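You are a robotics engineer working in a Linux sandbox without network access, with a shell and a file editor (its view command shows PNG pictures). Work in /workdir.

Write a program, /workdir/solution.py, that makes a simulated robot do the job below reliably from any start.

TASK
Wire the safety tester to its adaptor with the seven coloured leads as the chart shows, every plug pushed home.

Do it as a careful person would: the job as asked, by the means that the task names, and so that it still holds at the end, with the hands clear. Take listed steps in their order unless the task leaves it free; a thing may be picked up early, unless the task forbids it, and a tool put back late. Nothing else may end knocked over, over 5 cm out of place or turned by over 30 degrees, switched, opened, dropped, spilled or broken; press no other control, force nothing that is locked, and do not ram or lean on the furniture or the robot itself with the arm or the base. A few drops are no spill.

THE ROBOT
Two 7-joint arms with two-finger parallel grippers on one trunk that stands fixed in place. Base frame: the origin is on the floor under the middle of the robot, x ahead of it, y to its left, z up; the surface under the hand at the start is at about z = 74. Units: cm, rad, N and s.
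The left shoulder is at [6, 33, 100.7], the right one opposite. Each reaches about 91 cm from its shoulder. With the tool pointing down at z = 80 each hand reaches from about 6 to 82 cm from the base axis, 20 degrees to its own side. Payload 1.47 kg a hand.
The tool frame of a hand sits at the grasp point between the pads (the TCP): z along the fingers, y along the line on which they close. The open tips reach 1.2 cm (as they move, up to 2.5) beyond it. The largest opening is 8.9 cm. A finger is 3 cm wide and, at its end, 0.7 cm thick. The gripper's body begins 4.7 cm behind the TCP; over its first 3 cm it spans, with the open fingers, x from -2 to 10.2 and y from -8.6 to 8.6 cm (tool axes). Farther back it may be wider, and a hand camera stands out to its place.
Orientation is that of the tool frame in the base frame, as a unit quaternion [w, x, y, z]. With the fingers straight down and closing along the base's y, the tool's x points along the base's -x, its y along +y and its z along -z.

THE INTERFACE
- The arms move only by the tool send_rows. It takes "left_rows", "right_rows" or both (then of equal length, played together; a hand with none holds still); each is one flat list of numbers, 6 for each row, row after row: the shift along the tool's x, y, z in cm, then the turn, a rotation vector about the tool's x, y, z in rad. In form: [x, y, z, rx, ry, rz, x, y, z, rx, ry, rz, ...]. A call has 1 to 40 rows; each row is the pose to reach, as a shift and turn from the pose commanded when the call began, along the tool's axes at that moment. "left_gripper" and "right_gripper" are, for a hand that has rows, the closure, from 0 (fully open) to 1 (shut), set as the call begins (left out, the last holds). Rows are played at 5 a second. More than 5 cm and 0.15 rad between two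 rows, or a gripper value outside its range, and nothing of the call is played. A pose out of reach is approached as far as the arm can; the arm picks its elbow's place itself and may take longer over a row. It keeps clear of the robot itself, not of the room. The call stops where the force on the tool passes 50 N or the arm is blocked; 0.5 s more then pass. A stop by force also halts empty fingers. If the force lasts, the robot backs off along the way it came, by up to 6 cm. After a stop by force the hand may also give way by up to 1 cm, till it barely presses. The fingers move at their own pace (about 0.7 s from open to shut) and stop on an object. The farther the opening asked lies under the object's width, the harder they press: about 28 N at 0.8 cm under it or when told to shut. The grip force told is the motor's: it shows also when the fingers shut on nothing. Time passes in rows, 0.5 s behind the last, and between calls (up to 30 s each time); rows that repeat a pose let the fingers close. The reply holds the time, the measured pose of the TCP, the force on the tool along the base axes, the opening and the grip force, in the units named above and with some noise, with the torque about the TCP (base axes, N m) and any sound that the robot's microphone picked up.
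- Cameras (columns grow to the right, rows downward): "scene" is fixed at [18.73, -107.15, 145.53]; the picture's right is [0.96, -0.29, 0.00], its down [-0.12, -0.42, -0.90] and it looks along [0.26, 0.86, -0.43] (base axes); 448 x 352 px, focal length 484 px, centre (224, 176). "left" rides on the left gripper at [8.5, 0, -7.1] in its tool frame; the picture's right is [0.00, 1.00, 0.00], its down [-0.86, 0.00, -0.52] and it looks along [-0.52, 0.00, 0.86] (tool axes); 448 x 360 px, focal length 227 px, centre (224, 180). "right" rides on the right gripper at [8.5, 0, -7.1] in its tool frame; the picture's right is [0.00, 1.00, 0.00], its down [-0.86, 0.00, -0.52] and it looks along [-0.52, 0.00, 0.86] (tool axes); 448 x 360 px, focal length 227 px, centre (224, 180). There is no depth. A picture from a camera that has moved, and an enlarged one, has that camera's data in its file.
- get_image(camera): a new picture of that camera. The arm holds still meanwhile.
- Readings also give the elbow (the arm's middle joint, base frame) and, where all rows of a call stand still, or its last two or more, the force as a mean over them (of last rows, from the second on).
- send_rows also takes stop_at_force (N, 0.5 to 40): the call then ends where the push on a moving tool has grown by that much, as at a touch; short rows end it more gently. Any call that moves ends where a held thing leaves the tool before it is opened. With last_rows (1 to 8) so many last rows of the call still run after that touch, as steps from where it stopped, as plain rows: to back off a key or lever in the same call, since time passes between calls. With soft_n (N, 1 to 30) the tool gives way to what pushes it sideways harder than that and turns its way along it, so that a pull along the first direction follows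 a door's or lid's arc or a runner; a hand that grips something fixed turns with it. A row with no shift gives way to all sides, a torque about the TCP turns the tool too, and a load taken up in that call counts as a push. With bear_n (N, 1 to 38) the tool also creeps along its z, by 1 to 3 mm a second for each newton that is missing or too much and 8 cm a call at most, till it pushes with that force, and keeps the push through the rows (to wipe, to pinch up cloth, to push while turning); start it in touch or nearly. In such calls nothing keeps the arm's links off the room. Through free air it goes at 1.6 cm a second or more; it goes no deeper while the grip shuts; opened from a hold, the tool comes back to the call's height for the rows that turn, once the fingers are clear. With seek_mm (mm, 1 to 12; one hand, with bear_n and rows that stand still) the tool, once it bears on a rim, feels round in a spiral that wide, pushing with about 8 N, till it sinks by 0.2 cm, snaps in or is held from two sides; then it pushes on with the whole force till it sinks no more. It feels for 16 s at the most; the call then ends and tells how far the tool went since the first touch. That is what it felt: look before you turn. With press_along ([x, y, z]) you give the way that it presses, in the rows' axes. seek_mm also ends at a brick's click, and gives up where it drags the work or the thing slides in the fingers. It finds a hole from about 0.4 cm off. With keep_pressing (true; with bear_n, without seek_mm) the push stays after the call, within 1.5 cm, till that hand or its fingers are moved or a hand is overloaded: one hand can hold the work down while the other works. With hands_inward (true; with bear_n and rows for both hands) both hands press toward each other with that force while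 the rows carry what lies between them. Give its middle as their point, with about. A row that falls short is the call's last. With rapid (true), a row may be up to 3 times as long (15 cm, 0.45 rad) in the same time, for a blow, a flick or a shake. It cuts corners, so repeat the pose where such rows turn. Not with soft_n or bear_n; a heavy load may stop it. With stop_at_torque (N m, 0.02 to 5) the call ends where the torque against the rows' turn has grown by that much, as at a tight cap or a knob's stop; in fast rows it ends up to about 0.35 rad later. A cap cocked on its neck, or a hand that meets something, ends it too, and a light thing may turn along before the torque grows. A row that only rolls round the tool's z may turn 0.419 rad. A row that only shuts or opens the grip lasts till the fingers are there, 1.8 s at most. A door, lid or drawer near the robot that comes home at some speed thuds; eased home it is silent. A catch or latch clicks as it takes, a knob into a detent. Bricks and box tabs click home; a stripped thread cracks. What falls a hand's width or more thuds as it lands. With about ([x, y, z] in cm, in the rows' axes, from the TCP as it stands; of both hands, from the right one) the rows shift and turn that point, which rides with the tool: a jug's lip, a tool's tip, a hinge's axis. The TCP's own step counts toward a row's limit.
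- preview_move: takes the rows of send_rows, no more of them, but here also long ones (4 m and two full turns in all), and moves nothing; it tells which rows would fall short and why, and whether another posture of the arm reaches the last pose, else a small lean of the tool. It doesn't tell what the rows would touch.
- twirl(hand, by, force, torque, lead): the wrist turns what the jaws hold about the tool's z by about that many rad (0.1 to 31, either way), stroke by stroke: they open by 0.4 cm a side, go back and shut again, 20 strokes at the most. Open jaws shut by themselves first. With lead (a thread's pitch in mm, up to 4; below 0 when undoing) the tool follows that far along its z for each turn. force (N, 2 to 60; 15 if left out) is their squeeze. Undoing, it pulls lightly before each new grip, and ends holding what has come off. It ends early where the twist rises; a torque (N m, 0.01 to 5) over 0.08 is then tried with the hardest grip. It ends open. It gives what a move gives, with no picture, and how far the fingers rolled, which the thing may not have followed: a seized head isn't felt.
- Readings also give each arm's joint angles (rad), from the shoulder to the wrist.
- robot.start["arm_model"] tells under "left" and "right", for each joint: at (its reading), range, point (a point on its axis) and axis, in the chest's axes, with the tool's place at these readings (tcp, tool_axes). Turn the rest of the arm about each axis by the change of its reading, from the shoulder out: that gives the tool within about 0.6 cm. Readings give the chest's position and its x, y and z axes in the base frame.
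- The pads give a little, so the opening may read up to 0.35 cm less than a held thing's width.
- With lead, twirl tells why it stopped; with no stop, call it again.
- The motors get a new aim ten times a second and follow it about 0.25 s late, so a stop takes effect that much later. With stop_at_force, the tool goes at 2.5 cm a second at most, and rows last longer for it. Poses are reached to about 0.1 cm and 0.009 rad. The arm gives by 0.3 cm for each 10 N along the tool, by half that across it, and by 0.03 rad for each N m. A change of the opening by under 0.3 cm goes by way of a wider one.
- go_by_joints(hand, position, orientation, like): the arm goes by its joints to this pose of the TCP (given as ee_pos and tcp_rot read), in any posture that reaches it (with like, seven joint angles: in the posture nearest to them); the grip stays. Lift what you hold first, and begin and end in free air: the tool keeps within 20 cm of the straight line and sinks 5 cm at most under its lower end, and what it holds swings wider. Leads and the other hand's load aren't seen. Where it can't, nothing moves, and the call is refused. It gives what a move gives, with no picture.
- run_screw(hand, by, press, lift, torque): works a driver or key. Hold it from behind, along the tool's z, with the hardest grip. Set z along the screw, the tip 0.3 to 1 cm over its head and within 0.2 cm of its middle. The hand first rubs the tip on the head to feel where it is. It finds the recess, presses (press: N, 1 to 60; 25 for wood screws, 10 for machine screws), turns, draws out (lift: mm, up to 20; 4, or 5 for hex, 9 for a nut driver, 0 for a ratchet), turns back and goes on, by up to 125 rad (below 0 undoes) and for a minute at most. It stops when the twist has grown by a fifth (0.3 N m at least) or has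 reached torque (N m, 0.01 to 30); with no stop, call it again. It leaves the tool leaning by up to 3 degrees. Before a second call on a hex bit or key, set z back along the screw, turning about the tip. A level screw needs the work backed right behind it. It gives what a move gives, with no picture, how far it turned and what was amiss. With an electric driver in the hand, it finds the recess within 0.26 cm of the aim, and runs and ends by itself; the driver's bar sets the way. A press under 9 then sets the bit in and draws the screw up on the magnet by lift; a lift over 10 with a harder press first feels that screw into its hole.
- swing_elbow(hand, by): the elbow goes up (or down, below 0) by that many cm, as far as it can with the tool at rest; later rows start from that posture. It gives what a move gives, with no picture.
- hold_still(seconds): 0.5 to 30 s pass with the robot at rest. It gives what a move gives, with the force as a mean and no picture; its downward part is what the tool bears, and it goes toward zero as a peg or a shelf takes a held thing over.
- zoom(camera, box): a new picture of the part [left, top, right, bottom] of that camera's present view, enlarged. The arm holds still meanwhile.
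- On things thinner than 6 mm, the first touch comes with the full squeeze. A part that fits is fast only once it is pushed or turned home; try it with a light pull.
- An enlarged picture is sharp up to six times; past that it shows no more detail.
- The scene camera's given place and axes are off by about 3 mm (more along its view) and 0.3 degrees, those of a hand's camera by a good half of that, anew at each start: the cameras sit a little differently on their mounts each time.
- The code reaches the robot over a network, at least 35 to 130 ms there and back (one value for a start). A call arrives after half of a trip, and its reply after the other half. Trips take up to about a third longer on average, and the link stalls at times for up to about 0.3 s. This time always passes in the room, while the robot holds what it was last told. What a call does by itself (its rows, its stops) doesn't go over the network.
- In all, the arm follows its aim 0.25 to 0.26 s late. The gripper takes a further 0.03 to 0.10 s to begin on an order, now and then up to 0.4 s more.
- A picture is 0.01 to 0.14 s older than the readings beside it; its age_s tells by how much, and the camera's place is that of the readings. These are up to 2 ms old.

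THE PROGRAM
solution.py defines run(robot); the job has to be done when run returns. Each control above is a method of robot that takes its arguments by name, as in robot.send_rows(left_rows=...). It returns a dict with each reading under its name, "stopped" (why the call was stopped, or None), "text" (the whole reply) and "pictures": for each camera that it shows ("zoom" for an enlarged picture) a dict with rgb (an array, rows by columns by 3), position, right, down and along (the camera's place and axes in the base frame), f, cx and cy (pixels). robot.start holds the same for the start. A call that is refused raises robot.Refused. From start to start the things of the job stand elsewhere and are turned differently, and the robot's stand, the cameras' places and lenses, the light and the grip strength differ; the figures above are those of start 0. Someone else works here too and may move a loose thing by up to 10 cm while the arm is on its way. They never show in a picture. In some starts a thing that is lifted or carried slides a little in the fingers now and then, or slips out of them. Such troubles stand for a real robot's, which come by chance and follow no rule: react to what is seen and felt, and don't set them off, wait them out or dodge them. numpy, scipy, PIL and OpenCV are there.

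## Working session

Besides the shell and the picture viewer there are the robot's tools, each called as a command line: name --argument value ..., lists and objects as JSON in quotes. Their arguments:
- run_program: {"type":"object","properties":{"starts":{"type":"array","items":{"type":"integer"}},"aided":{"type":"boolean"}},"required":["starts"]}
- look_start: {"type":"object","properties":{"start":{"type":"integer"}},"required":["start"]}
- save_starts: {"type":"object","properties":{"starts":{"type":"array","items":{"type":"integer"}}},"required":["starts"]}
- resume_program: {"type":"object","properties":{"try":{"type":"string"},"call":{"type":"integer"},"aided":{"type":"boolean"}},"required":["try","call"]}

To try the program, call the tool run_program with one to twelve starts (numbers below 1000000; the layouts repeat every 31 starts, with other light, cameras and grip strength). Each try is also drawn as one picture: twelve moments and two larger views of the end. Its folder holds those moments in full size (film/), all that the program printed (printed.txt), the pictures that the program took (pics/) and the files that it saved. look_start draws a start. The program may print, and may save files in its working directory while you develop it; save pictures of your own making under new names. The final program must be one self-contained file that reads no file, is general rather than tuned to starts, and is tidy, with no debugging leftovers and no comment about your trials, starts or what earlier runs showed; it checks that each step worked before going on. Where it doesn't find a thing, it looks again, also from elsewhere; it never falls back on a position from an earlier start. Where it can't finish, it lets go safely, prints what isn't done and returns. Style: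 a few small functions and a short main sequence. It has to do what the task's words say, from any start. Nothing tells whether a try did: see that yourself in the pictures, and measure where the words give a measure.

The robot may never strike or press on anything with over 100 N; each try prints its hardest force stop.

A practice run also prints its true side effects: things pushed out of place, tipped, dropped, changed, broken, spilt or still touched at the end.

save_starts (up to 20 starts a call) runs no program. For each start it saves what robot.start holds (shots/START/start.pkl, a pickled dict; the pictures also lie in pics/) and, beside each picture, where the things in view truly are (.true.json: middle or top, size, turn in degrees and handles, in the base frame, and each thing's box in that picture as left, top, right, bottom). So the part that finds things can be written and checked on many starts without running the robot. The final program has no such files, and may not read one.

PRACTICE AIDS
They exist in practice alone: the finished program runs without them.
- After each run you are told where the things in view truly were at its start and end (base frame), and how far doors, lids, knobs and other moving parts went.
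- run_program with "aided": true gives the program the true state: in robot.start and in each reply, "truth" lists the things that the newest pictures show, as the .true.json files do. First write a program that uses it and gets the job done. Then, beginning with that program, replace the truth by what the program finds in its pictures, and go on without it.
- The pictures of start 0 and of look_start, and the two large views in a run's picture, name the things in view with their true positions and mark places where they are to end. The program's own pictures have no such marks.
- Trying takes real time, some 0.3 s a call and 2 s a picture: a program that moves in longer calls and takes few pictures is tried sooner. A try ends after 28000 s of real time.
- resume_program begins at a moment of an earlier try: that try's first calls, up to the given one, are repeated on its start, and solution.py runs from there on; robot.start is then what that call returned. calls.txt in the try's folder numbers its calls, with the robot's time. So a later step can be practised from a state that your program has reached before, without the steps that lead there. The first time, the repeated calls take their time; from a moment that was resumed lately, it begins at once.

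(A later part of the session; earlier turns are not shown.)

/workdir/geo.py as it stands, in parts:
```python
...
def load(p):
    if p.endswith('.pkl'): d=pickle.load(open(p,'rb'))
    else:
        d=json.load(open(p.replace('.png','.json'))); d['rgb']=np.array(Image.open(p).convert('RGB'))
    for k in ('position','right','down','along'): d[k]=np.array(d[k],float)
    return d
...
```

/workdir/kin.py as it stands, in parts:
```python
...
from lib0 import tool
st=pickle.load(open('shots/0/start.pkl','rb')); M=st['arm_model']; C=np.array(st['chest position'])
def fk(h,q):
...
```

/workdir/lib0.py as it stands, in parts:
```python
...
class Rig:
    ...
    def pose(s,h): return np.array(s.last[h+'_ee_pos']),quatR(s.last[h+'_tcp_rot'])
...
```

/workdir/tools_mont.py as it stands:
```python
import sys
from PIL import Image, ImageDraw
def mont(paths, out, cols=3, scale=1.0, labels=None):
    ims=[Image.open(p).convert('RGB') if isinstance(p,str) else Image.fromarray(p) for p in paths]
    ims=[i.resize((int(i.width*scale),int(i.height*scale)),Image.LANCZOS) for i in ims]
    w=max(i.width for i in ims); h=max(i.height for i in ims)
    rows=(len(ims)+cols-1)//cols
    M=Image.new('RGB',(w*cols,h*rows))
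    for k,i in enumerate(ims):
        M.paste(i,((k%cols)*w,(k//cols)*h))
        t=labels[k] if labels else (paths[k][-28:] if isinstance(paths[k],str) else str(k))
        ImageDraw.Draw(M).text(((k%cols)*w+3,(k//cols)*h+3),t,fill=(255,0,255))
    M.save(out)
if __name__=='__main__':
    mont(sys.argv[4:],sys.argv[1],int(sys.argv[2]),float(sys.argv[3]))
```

View /workdir/tmp/a.png

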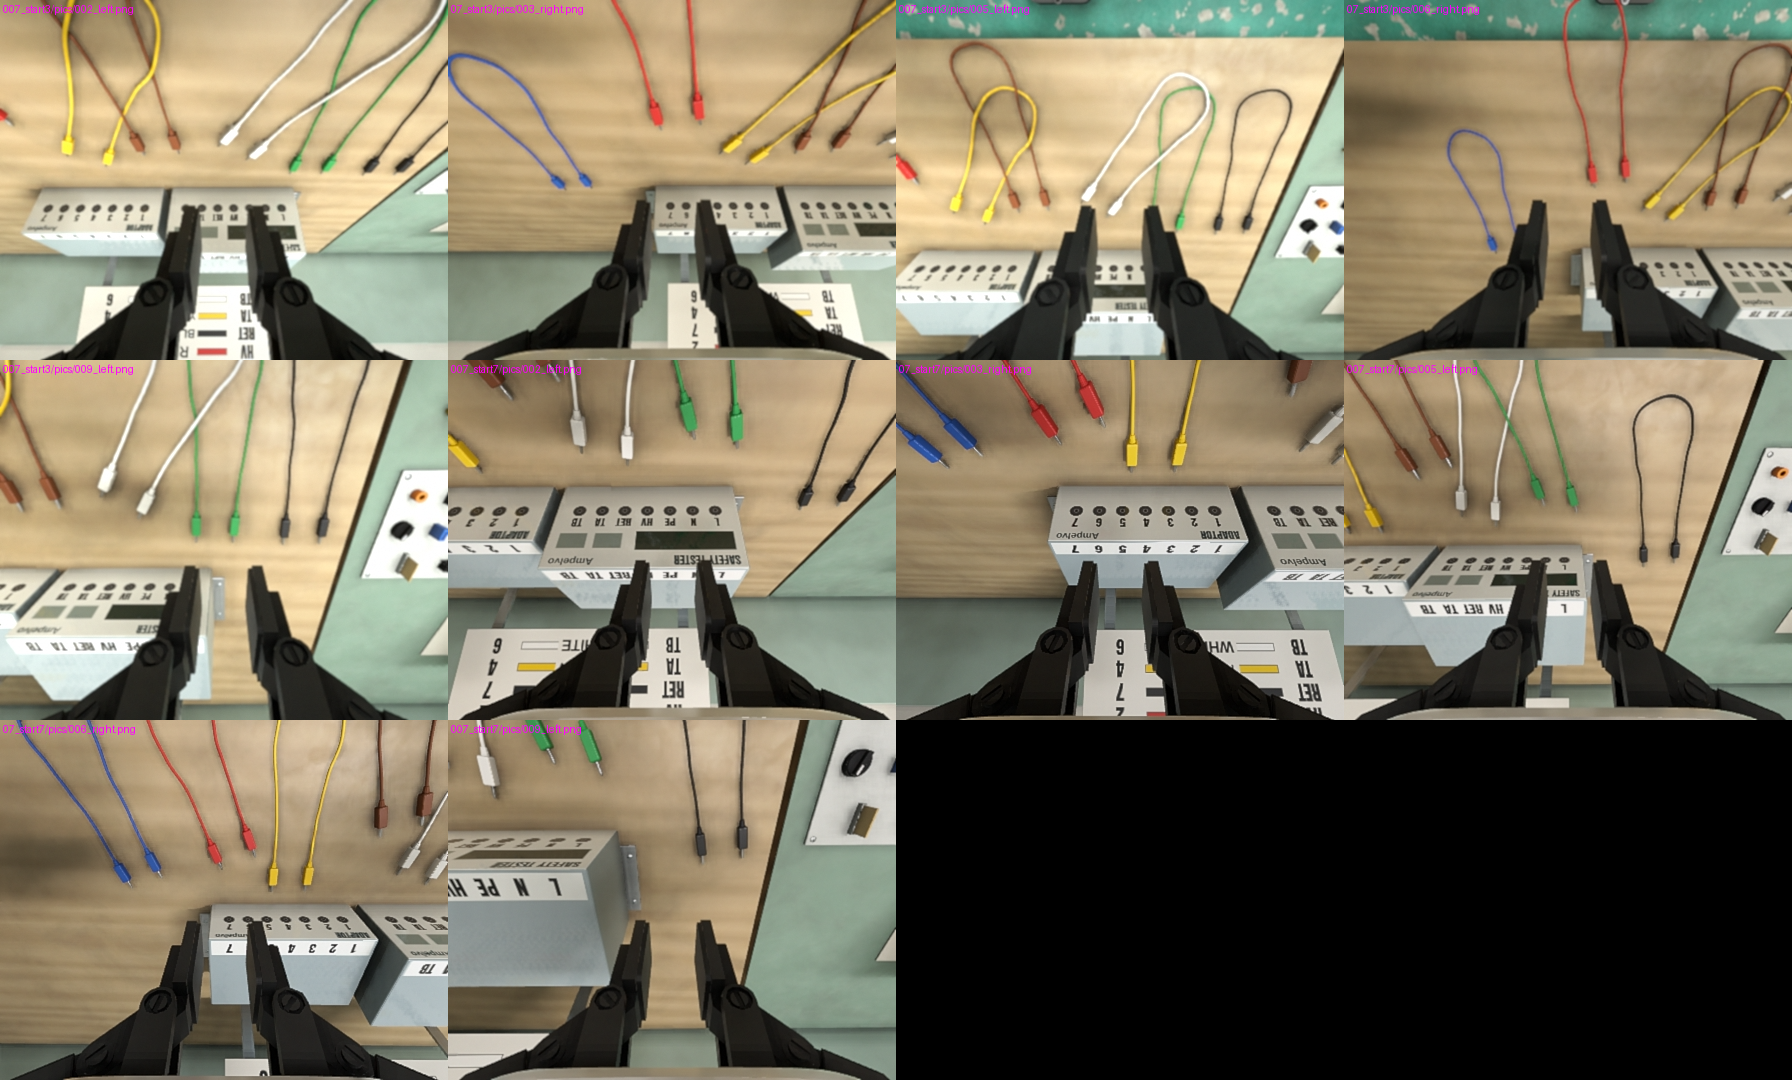

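```bash
cd /workdir; mkdir -p src; cat > src/10_head.py <<'E'
"""Wires the safety tester to its adaptor with the seven leads.

The left hand serves the tester, the right hand the adaptor. Lead by lead, both plugs are found
with the hand cameras, picked up, carried over and pushed in until they snap home. A plug beyond
its hand's reach is passed on over the bench, a hemmed-in one is first drawn into the open.
Lengths are in cm and angles in rad; a hand's pose is (x, y, z, yaw, lean).
"""
import cv2
import numpy as np
from scipy.ndimage import distance_transform_edt, map_coordinates, maximum_filter
from scipy.optimize import least_squares
from scipy.spatial.transform import Rotation

# The chart: each lead's socket on the tester (L N PE HV RET TA TB) and on the adaptor (1 to 7).
TESTER = ("L", "N", "PE", "HV", "RET", "TA", "TB")
CHART = {"brown": ("L", 3), "blue": ("N", 1), "green": ("PE", 5), "red": ("HV", 2),
         "black": ("RET", 7), "yellow": ("TA", 4), "white": ("TB", 6)}
HANDS = ("left", "right")
SIDE = {"left": 1, "right": -1}
OTHER = {"left": "right", "right": "left"}

# The boxes.
BENCH_Z = 74.0
SOCKET_PITCH, SOCKET_RISE, ROW_OFFSET = 2.8, 4.5, 12.0
BOX_HALF_WIDTH = {"left": 11.3, "right": 11.2}
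BOX_HEIGHT = {"left": 12.2, "right": 9.0}
BOX_DEPTH = 17.0

# A plug, measured from the middle of its body.
BODY_HALF, PLUG_HALF, PIN = 1.38, 0.6, 1.5

# The lead colours and bare metal, as log ratios of red, green and blue to the bench's wood.
TINTS = {"brown": (-0.19, -0.52, -0.61), "blue": (-1.02, -0.36, 0.47), "green": (-0.78, 0.06, -0.23),
         "red": (0.16, -0.80, -0.64), "black": (-1.01, -0.92, -0.73), "yellow": (0.30, 0.27, -0.68),
         "white": (0.30, 0.42, 0.66), "grey": (-0.28, -0.16, 0.08)}

# The gripper.
FULL_OPENING, FINGER_REACH = 8.9, 2.5
WORK_GAP = 2.4


def heading(yaw):
    return np.array([np.cos(yaw), np.sin(yaw), 0.0])


def turned(yaw, pitch=0.0):
    """Axes that point along yaw, raised at the front by pitch."""
    c, s, p, q = np.cos(yaw), np.sin(yaw), np.cos(pitch), np.sin(pitch)
    return np.array([[c * p, -s, -c * q], [s * p, c, -s * q], [q, 0.0, p]])


def wrap(angle):
    return (angle + np.pi) % (2 * np.pi) - np.pi


def corners(xs, ys, zs):
    return np.array([(x, y, z) for x in xs for y in ys for z in zs], float)

E
cat > src/20_see.py <<'E'

# ---------------------------------------------------------------- seeing

class View:
    """A hand camera's picture, with the part that the fingers and the boxes leave free."""

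    def __init__(self, picture, pose, gap, boxes=()):
        self.rgb = np.asarray(picture["rgb"], np.float32)
        self.origin = np.array(picture["position"], float)
        self.axes = np.array([picture[k] for k in ("right", "down", "along")], float)
        self.focal = picture["f"]
        self.centre = np.array([picture["cx"], picture["cy"]]) - 0.5
        self.clear = np.ones(self.rgb.shape[:2], np.uint8)
        for part in finger_parts(gap):
            self.hide(self.clear, pose[:3] + part @ turned(pose[3], pose[4]).T)
        self.bench = self.clear.copy()
        for box in boxes:
            self.hide(self.bench, box.outline())
        self.tints = None

    def project(self, points):
        local = (np.asarray(points, float) - self.origin) @ self.axes.T
        return self.centre + self.focal * local[..., :2] / np.maximum(local[..., 2:], 1.0)

    def hide(self, mask, points):
        hull = cv2.convexHull(np.round(self.project(points)).astype(np.int32))
        cv2.fillConvexPoly(mask, hull, 0)

    def sample(self, image, points, outside=0.0):
        u, v = np.moveaxis(self.project(points), -1, 0)
        return map_coordinates(image, [v, u], order=1, cval=outside, output=np.float32)

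    def share(self, name):
        """For each pixel, how surely it shows that lead colour, "grey" or "wood"."""
        if self.tints is None:
            self.tints = classify(self.rgb, self.bench)
        return self.tints[name]


def finger_parts(gap):
    """Convex parts of both fingers and their linkage, in the axes of turned()."""
    parts = []
    for side in (1, -1):
        inner = gap / 2 - 0.2
        parts.append(corners((-1.65, 1.65), side * np.array([inner, inner + 1.15]), (-2.65, 2.0)))
        parts.append(corners((-1.6, 1.6), side * np.array([inner, inner + 1.65]), (-0.9, 2.0)))
        parts.append(np.vstack([corners((-1.9, 1.9), side * np.array([inner, inner + 2.4]), (0.4,)),
                                corners((-2.2, 2.0), side * np.array([inner, inner + 6.0]), (4.0,))]))
    return parts + [corners((-2.2, 2.0), (-12, 12), (3.6, 5.0))]


def chroma(log_rgb):
    return log_rgb[..., [0, 2]] - log_rgb[..., [1]]


def classify(rgb, bench):
    """Compares each pixel with the wood around it, which cancels light, exposure and colour cast."""
    logs = np.log(cv2.GaussianBlur(rgb, (0, 0), 0.6) + 4)
    hue = chroma(logs)
    woody = (np.abs(hue - (0.16, -0.3)) < 0.2).all(-1) & (bench > 0) & (logs[..., 1] > 4.0)
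    if woody.sum() > 100:
        woody &= np.linalg.norm(hue - np.median(hue[woody], 0), axis=-1) < 0.09
    weight = woody.astype(np.float32) + 1e-9
    mean = (logs * weight[..., None]).sum((0, 1)) / weight.sum()
    wood = ((cv2.GaussianBlur(logs * weight[..., None], (0, 0), 12) + 0.01 * mean)
            / (cv2.GaussianBlur(weight, (0, 0), 12)[..., None] + 0.01))
    costs = {}
    for name, tint in {**TINTS, "wood": (0, 0, 0)}.items():
        miss = logs - np.minimum(wood + np.float32(tint), np.log(259))
        light = miss.mean(-1)
        shade = {"wood": 0.45, "white": 0.25, "grey": 0.25}.get(name, 0.5)
        spread = 0.075 + 0.14 * np.linalg.norm(chroma(np.array(tint, float)))
        costs[name] = (np.where(light < 0, light / shade, light / 0.25) ** 2
                       + (chroma(miss) ** 2).sum(-1) / spread ** 2)
    least = np.min(list(costs.values()), 0)
    odds = {name: np.exp((least - cost) / 2) for name, cost in costs.items()}
    total = sum(odds.values())
    return {name: (value / total).astype(np.float32) for name, value in odds.items()}


class Box:
    """The tester or the adaptor, given by the middle and the yaw of its row of sockets."""

    def __init__(self, hand, middle, yaw=0.0):
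        self.hand, self.middle, self.yaw = hand, np.array(middle, float), yaw

    def place(self, local):
        return self.middle + np.asarray(local, float) @ turned(self.yaw).T

    def sockets(self):
        return self.place(corners((0,), SOCKET_PITCH * np.arange(3, -4, -1), (0,)))

    def socket(self, colour):
        name, number = CHART[colour]
        return self.sockets()[TESTER.index(name) if self.hand == "left" else number - 1]

    def outline(self):
        half = BOX_HALF_WIDTH[self.hand] + 0.3
        return self.place(corners((-0.2, BOX_DEPTH), (-half, half),
                                  (-SOCKET_RISE, BOX_HEIGHT[self.hand] + 0.3 - SOCKET_RISE)))

    def distance(self, points):
        local = (points - self.middle) @ turned(self.yaw)
        beyond = np.stack([np.abs(local[..., 0] - BOX_DEPTH / 2) - BOX_DEPTH / 2,
                           np.abs(local[..., 1]) - BOX_HALF_WIDTH[self.hand],
                           local[..., 2] + SOCKET_RISE - BOX_HEIGHT[self.hand]], -1)
        return np.linalg.norm(np.maximum(beyond, 0), axis=-1)


def spot_boxes(views):
    """Rough places of both boxes: where fourteen dark discs stand in line on a light panel."""
    xs, ys = np.arange(44, 82, 0.25), np.arange(-48, 52, 0.2)
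    grid = np.stack(np.meshgrid(xs, ys, [BENCH_Z + SOCKET_RISE], indexing="ij"), -1)[:, :, 0]
    discs, seen = 0.0, 1e-3
    for view in views:
        light = np.log(view.rgb.mean(-1) + 10)
        inside = np.max([view.sample(light, grid + (0, *at))
                         for at in ((0.5, 0), (-0.5, 0), (0, 0.5), (0, -0.5))], 0)
        around = np.min([view.sample(light, grid + (0, *at))
                         for at in ((1.4, 0), (-1.4, 0), (0, -1.3))], 0)
        free = view.sample(view.clear, grid)
        discs, seen = discs + free * np.clip(around - inside, -0.1, 0.6), seen + free
    discs = discs / seen
    steps = [round((SIDE[hand] * ROW_OFFSET + k * SOCKET_PITCH) / 0.2) for hand in HANDS for k in range(-3, 4)]
    score = np.mean([np.roll(discs, -step, 1) for step in steps], 0)
    i, j = np.unravel_index(score.argmax(), score.shape)
    if score[i, j] < 0.15:
        return None
    return {hand: Box(hand, grid[i, j] + (0, SIDE[hand] * ROW_OFFSET, 0)) for hand in HANDS}


def measure_box(view, box):
    """Fits the row of sockets to a close picture; None if the picture doesn't bear it out."""
    grey = view.rgb.mean(-1)
    patch = corners((0,), *[np.arange(-1.2, 1.21, 0.04)] * 2) @ turned(box.yaw).T
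    pixels = []
    for socket in box.sockets():
        for _ in range(6):
            level = view.sample(grey, socket + patch)
            dark, light = np.percentile(level, (10, 80))
            weight = np.clip((0.7 * light + 0.3 * dark - level) / (0.4 * (light - dark) + 1), 0, 1)
            weight *= np.linalg.norm(patch, axis=1) < 0.92
            socket = socket + weight @ patch / (weight.sum() + 1e-6)
        pixels.append(view.project(socket))
    fit = least_squares(lambda p: (view.project(Box(box.hand, p[:3], p[3]).sockets()) - pixels).ravel(),
                        [*box.middle, box.yaw])
    error = np.abs(fit.fun).max() * np.linalg.norm(box.middle - view.origin) / view.focal
    if error > 0.12 or np.linalg.norm(fit.x[:3] - box.middle) > 1.5:
        return None
    return Box(box.hand, fit.x[:3], fit.x[3])


class Plug:
    """The middle of a plug's body, the way its pin points and how well a picture bore that out."""

    def __init__(self, colour, at, yaw, match=0.0):
        self.colour, self.at, self.yaw, self.match = colour, np.array(at, float), wrap(yaw), match


def cone(start, end, first, last):
    ring = np.array([(0, np.cos(a), np.sin(a)) for a in np.arange(8) * np.pi / 4])
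    return np.vstack([ring * first + (start, 0, 0), ring * last + (end, 0, 0)])


PLUG_SHAPE = (corners((-BODY_HALF, BODY_HALF), (-0.58, 0.58), (-0.56, 0.56)),
              cone(-BODY_HALF, -2.15, 0.38, 0.27), cone(-2.15, -3.2, 0.19, 0.19))
PIN_SHAPE = cone(BODY_HALF, BODY_HALF + PIN, 0.18, 0.15)


class Patch:
    """A square of a picture, seen as from straight above, on which plug outlines are tried."""
    CELL, SIZE = 0.07, 160

    def __init__(self, view, at, colour, usable):
        self.view, self.at = view, np.array(at, float)
        steps = (np.arange(self.SIZE) - self.SIZE / 2) * self.CELL
        grid = self.at + np.stack(np.meshgrid(steps, steps, [0.0]), -1)[:, :, 0]
        self.seen = view.sample(usable, grid)
        self.body = self.seen * (2 * view.sample(view.share(colour), grid) - 1)
        self.pin = self.seen * (view.sample(view.share("grey"), grid) - np.maximum(self.body, 0))

    def cover(self, parts, at, axes):
        mask = np.zeros((self.SIZE, self.SIZE), np.uint8)
        for part in parts:
            rays = at + part @ axes.T - self.view.origin
            flat = self.view.origin + rays * (self.at[2] - self.view.origin[2]) / rays[:, 2:] - self.at
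            cells = (flat[:, :2] / self.CELL + self.SIZE / 2) * 16
            cv2.fillConvexPoly(mask, cv2.convexHull(cells.astype(np.int32)), 1, shift=4)
        return mask

    def score(self, at, axes):
        body = self.cover(PLUG_SHAPE, at, axes)
        pin = self.cover([PIN_SHAPE], at, axes) > body
        return float((self.body * body).sum() + self.pin[pin].sum()) * self.CELL ** 2

    def match(self, at, axes):
        """Near 1 where the outline is filled with the colour and its flanks are not."""
        body = self.cover(PLUG_SHAPE, at, axes)
        flank = cv2.dilate(body, np.ones((15, 15))) > cv2.dilate(body, np.ones((5, 5)))
        return float(self.body[body > 0].mean() - np.maximum(self.body[flank], 0).mean())


def climb(score, start, steps, rounds=3):
    """Pattern search for the highest score, with the steps halved each round."""
    best, value = np.array(start, float), score(start)
    for halving in range(rounds):
        for _ in range(8):
            before = value
            for step in np.vstack([np.diag(steps), -np.diag(steps)]) / 2 ** halving:
                tried = score(best + step)
                if tried > value:
                    best, value = best + step, tried
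            if value == before:
                break
    return best, value


def fit_plug(view, colour, seed):
    patch = Patch(view, seed, colour, view.bench)

    def score(p):
        return patch.score(np.array([p[0], p[1], seed[2]]), turned(p[2]))

    rough = max((np.array([*seed[:2], yaw]) for yaw in np.arange(16) * np.pi / 8), key=score)
    x, y, yaw = max((climb(score, rough + (0, 0, flip), (0.3, 0.3, 0.16)) for flip in (0, np.pi)),
                    key=lambda found: found[1])[0]
    at = np.array([x, y, seed[2]])
    return Plug(colour, at, yaw, patch.match(at, turned(yaw)))


def level_grid(low, high, z, cell):
    xs, ys = (np.arange(a, b, cell) for a, b in zip(low, high))
    return np.stack(np.meshgrid(xs, ys, [z], indexing="ij"), -1)[:, :, 0]


def find_plugs(view, colour, low, high, z):
    """Plugs of a colour that lie on the bench between two corners, the best match first."""
    grid = level_grid(low, high, z, 0.15)
    tint = cv2.GaussianBlur(view.sample(view.share(colour) * view.bench, grid), (0, 0), 3.2)
    wood = cv2.blur(view.sample(view.share("wood") * view.bench, grid), (41, 41))
    seeds = np.argwhere((tint == maximum_filter(tint, 11)) & (tint > 0.5) & (wood > 0.2))
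    seeds = sorted(seeds, key=lambda seed: -tint[tuple(seed)])[:8]
    return distinct(fit_plug(view, colour, grid[i, j]) for i, j in seeds)


def distinct(plugs):
    kept = []
    for plug in sorted(plugs, key=lambda plug: -plug.match):
        if plug.match > 0.4 and all(np.linalg.norm(plug.at - other.at) > 1.15 for other in kept):
            kept.append(plug)
    return kept

E
cat > off.py <<'E'
import json, glob, numpy as np, cv2, time, os
from PIL import Image
from scipy.spatial.transform import Rotation
G={}
for f in sorted(glob.glob('/workdir/src/[0-9]*.py')): exec(compile(open(f).read(),f,'exec'),G)
globals().update({k:v for k,v in G.items() if not k.startswith('__')})
np.set_printoptions(precision=2,suppress=True,linewidth=200)
def loadpic(p):
    d=json.load(open(p.replace('.png','.json'))); d['rgb']=np.array(Image.open(p).convert('RGB')); return d
def poseof(d):
    r,dn,a=[np.array(d[k]) for k in ('right','down','along')]
    x=-0.8557*dn-0.5175*a; z=-0.5175*dn+0.8557*a
    p=np.array(d['position'])-8.5*x+7.1*z
    return np.array([*p,np.arctan2(-r[0],r[1]),np.arcsin(-x[2])])
def view(p,gap=2.4,boxes=()):
    d=loadpic(p); return View(d,poseof(d),gap,boxes)
PAL={'brown':(150,70,30),'blue':(0,0,255),'green':(0,200,0),'red':(255,0,0),'black':(0,0,0),'yellow':(255,255,0),'white':(255,255,255),'grey':(0,200,200),'wood':(130,120,110)}
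def labels(v):
    im=sum(v.share(n)[...,None]*np.array(c) for n,c in PAL.items())
    im[v.bench==0]=im[v.bench==0]*.4+np.array([80,0,80]); return im.clip(0,255).astype(np.uint8)
def draw(v,im,p,s=1,col=(255,0,255),pitch=0):
    for part in (*PLUG_SHAPE,PIN_SHAPE):
        uv=(v.project(p.at+part@turned(p.yaw,pitch).T)+.5)*s-.5
        cv2.polylines(im,[cv2.convexHull((uv*16).astype(np.int32))],True,col,1,cv2.LINE_AA,4)
    uv=v.project(p.at)*s; cv2.putText(im,'%s%.2f'%(p.colour[:3],p.match),(int(uv[0])+6,int(uv[1])),0,.33,(255,0,255))
E
cat > t1.py <<'E'
from off import *
from tools_mont import mont
import pickle
out=[]
for d in sorted(glob.glob('runs/007_*')):
    s=int(d.split('start')[1]); fs=sorted(glob.glob(d+'/pics/0*.png'))[3:]
    t0=time.time(); boxes=spot_boxes([view(f) for f in fs[:2]]); t1=time.time()
    b2=[measure_box(view(f),boxes[h]) for f,h in zip(fs,HANDS)]
    truth=json.load(open(f'shots/{s%31}/pics/000_left.true.json')); truth=[v for v in truth.values() if isinstance(v,list)][0]
    print(s,boxes['left'].middle,[b and (b.middle,round(b.yaw,3)) for b in b2],'%.1f'%(t1-t0))
    for f in fs[2:4]:
        v=view(f,2.4,boxes.values()); im=v.rgb.astype(np.uint8).copy(); t0=time.time(); errs=[]
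        for c in CHART:
            for p in find_plugs(v,c,(26,-62),(80,56),74.6):
                draw(v,im,p)
                tt=[(np.linalg.norm(np.array(e['centre'])-.38*heading(np.deg2rad(e['yaw']+90))-p.at),wrap(p.yaw-np.deg2rad(e['yaw']+90))) for e in truth if e['name']==c+' test plug']
                if tt: errs.append('%s %.1f %.2f m%.2f'%(c[:3],*min(tt),p.match))
        print('   ','%.1fs'%(time.time()-t0),[e for e in errs if float(e.split()[1])>.45 or abs(float(e.split()[2]))>.15],len(errs))
        out+=[im,labels(v)]
mont(out[:16],'tmp/a.png',4,1); mont(out[16:32],'tmp/b.png',4,1); mont(out[32:],'tmp/c.png',4,1)
E
python3 t1.py
```

```text
13 [70.  12.  78.5] [None, None] 0.1
    0.8s ['gre 51.9 -2.17 m0.50', 'gre 37.4 1.20 m0.46', 'gre 37.4 1.04 m0.44', 'gre 37.8 -0.64 m0.44'] 6
    0.8s ['blu 0.6 0.03 m0.46', 'gre 48.9 1.04 m0.55', 'gre 85.9 1.74 m0.47', 'gre 73.9 1.44 m0.44'] 6
16 [64.5 -2.8 78.5] [(array([64.73, -3.23, 78.18]), np.float64(0.0)), (array([ 64.71, -26.77,  78.42]), np.float64(0.004))] 0.1
    0.5s [] 3
    0.7s [] 7
18 [69.75  6.8  78.5 ] [None, None] 0.1
    0.6s ['gre 27.4 1.03 m0.58', 'gre 28.6 1.50 m0.43'] 6
    0.7s ['gre 54.7 1.32 m0.45', 'gre 35.4 -0.45 m0.44'] 7
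21 [59.75  7.   78.5 ] [(array([59.76,  6.99, 78.61]), np.float64(-0.001)), (array([ 59.41, -17.  ,  78.84]), np.float64(-0.001))] 0.1
    0.7s [] 4
    0.6s ['gre 0.6 0.00 m0.55'] 7
25 [64.75 17.2  78.5 ] [(array([65.09, 17.14, 78.24]), np.float64(0.003)), (array([64.27, -7.18, 78.54]), np.float64(0.0))] 0.1
    0.7s ['red 0.5 0.03 m0.51'] 6
    0.6s [] 5
28 [70.   6.8 78.5] [None, None] 0.1
    0.7s ['bro 0.5 -0.04 m0.75', 'gre 27.2 -1.38 m0.58', 'gre 27.4 1.87 m0.54', 'gre 30.0 0.07 m0.52', 'gre 28.6 2.43 m0.41'] 6
    0.6s ['gre 0.5 0.07 m0.73', 'gre 25.7 1.95 m0.54', 'gre 30.3 0.46 m0.45'] 7
3 [69.5 16.8 78.5] [None, None] 0.1
    0.6s ['gre 41.1 -1.81 m0.55', 'red 0.7 0.00 m0.53'] 5
    0.7s ['gre 37.1 1.48 m0.60'] 5
4 [69.5  7.  78.5] [None, None] 0.1
    0.7s ['gre 35.6 0.34 m0.43', 'gre 31.0 -0.83 m0.43'] 5
    0.7s ['blu 0.1 -3.04 m0.51', 'gre 33.6 1.28 m0.56', 'gre 33.5 1.71 m0.40'] 8
42 [65.  12.2 78.5] [(array([65.14, 12.11, 78.25]), np.float64(0.002)), (array([ 64.68, -11.88,  78.71]), np.float64(-0.001))] 0.1
    0.7s ['bro 0.5 0.02 m0.67'] 5
    0.6s [] 6
46 [69.75 -3.2  78.5 ] [(array([69.77, -3.12, 78.7 ]), np.float64(-0.001)), None] 0.1
    0.6s ['gre 26.2 0.24 m0.56', 'gre 33.2 1.82 m0.44', 'gre 26.1 -1.49 m0.41'] 6
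    0.7s ['gre 26.1 1.70 m0.56', 'gre 47.2 -1.64 m0.51', 'gre 51.0 -0.46 m0.51'] 10
7 [54.5 12.2 78.5] [(array([54.68, 12.04, 78.36]), np.float64(0.01)), (array([ 54.45, -12.  ,  78.59]), np.float64(0.005))] 0.1
    0.7s [] 4
    0.7s [] 6
9 [64.75  2.   78.5 ] [(array([64.76,  2.  , 78.38]), np.float64(-0.002)), (array([ 64.71, -21.99,  78.54]), np.float64(0.002))] 0.1
    0.5s [] 3
    0.6s [] 7
```

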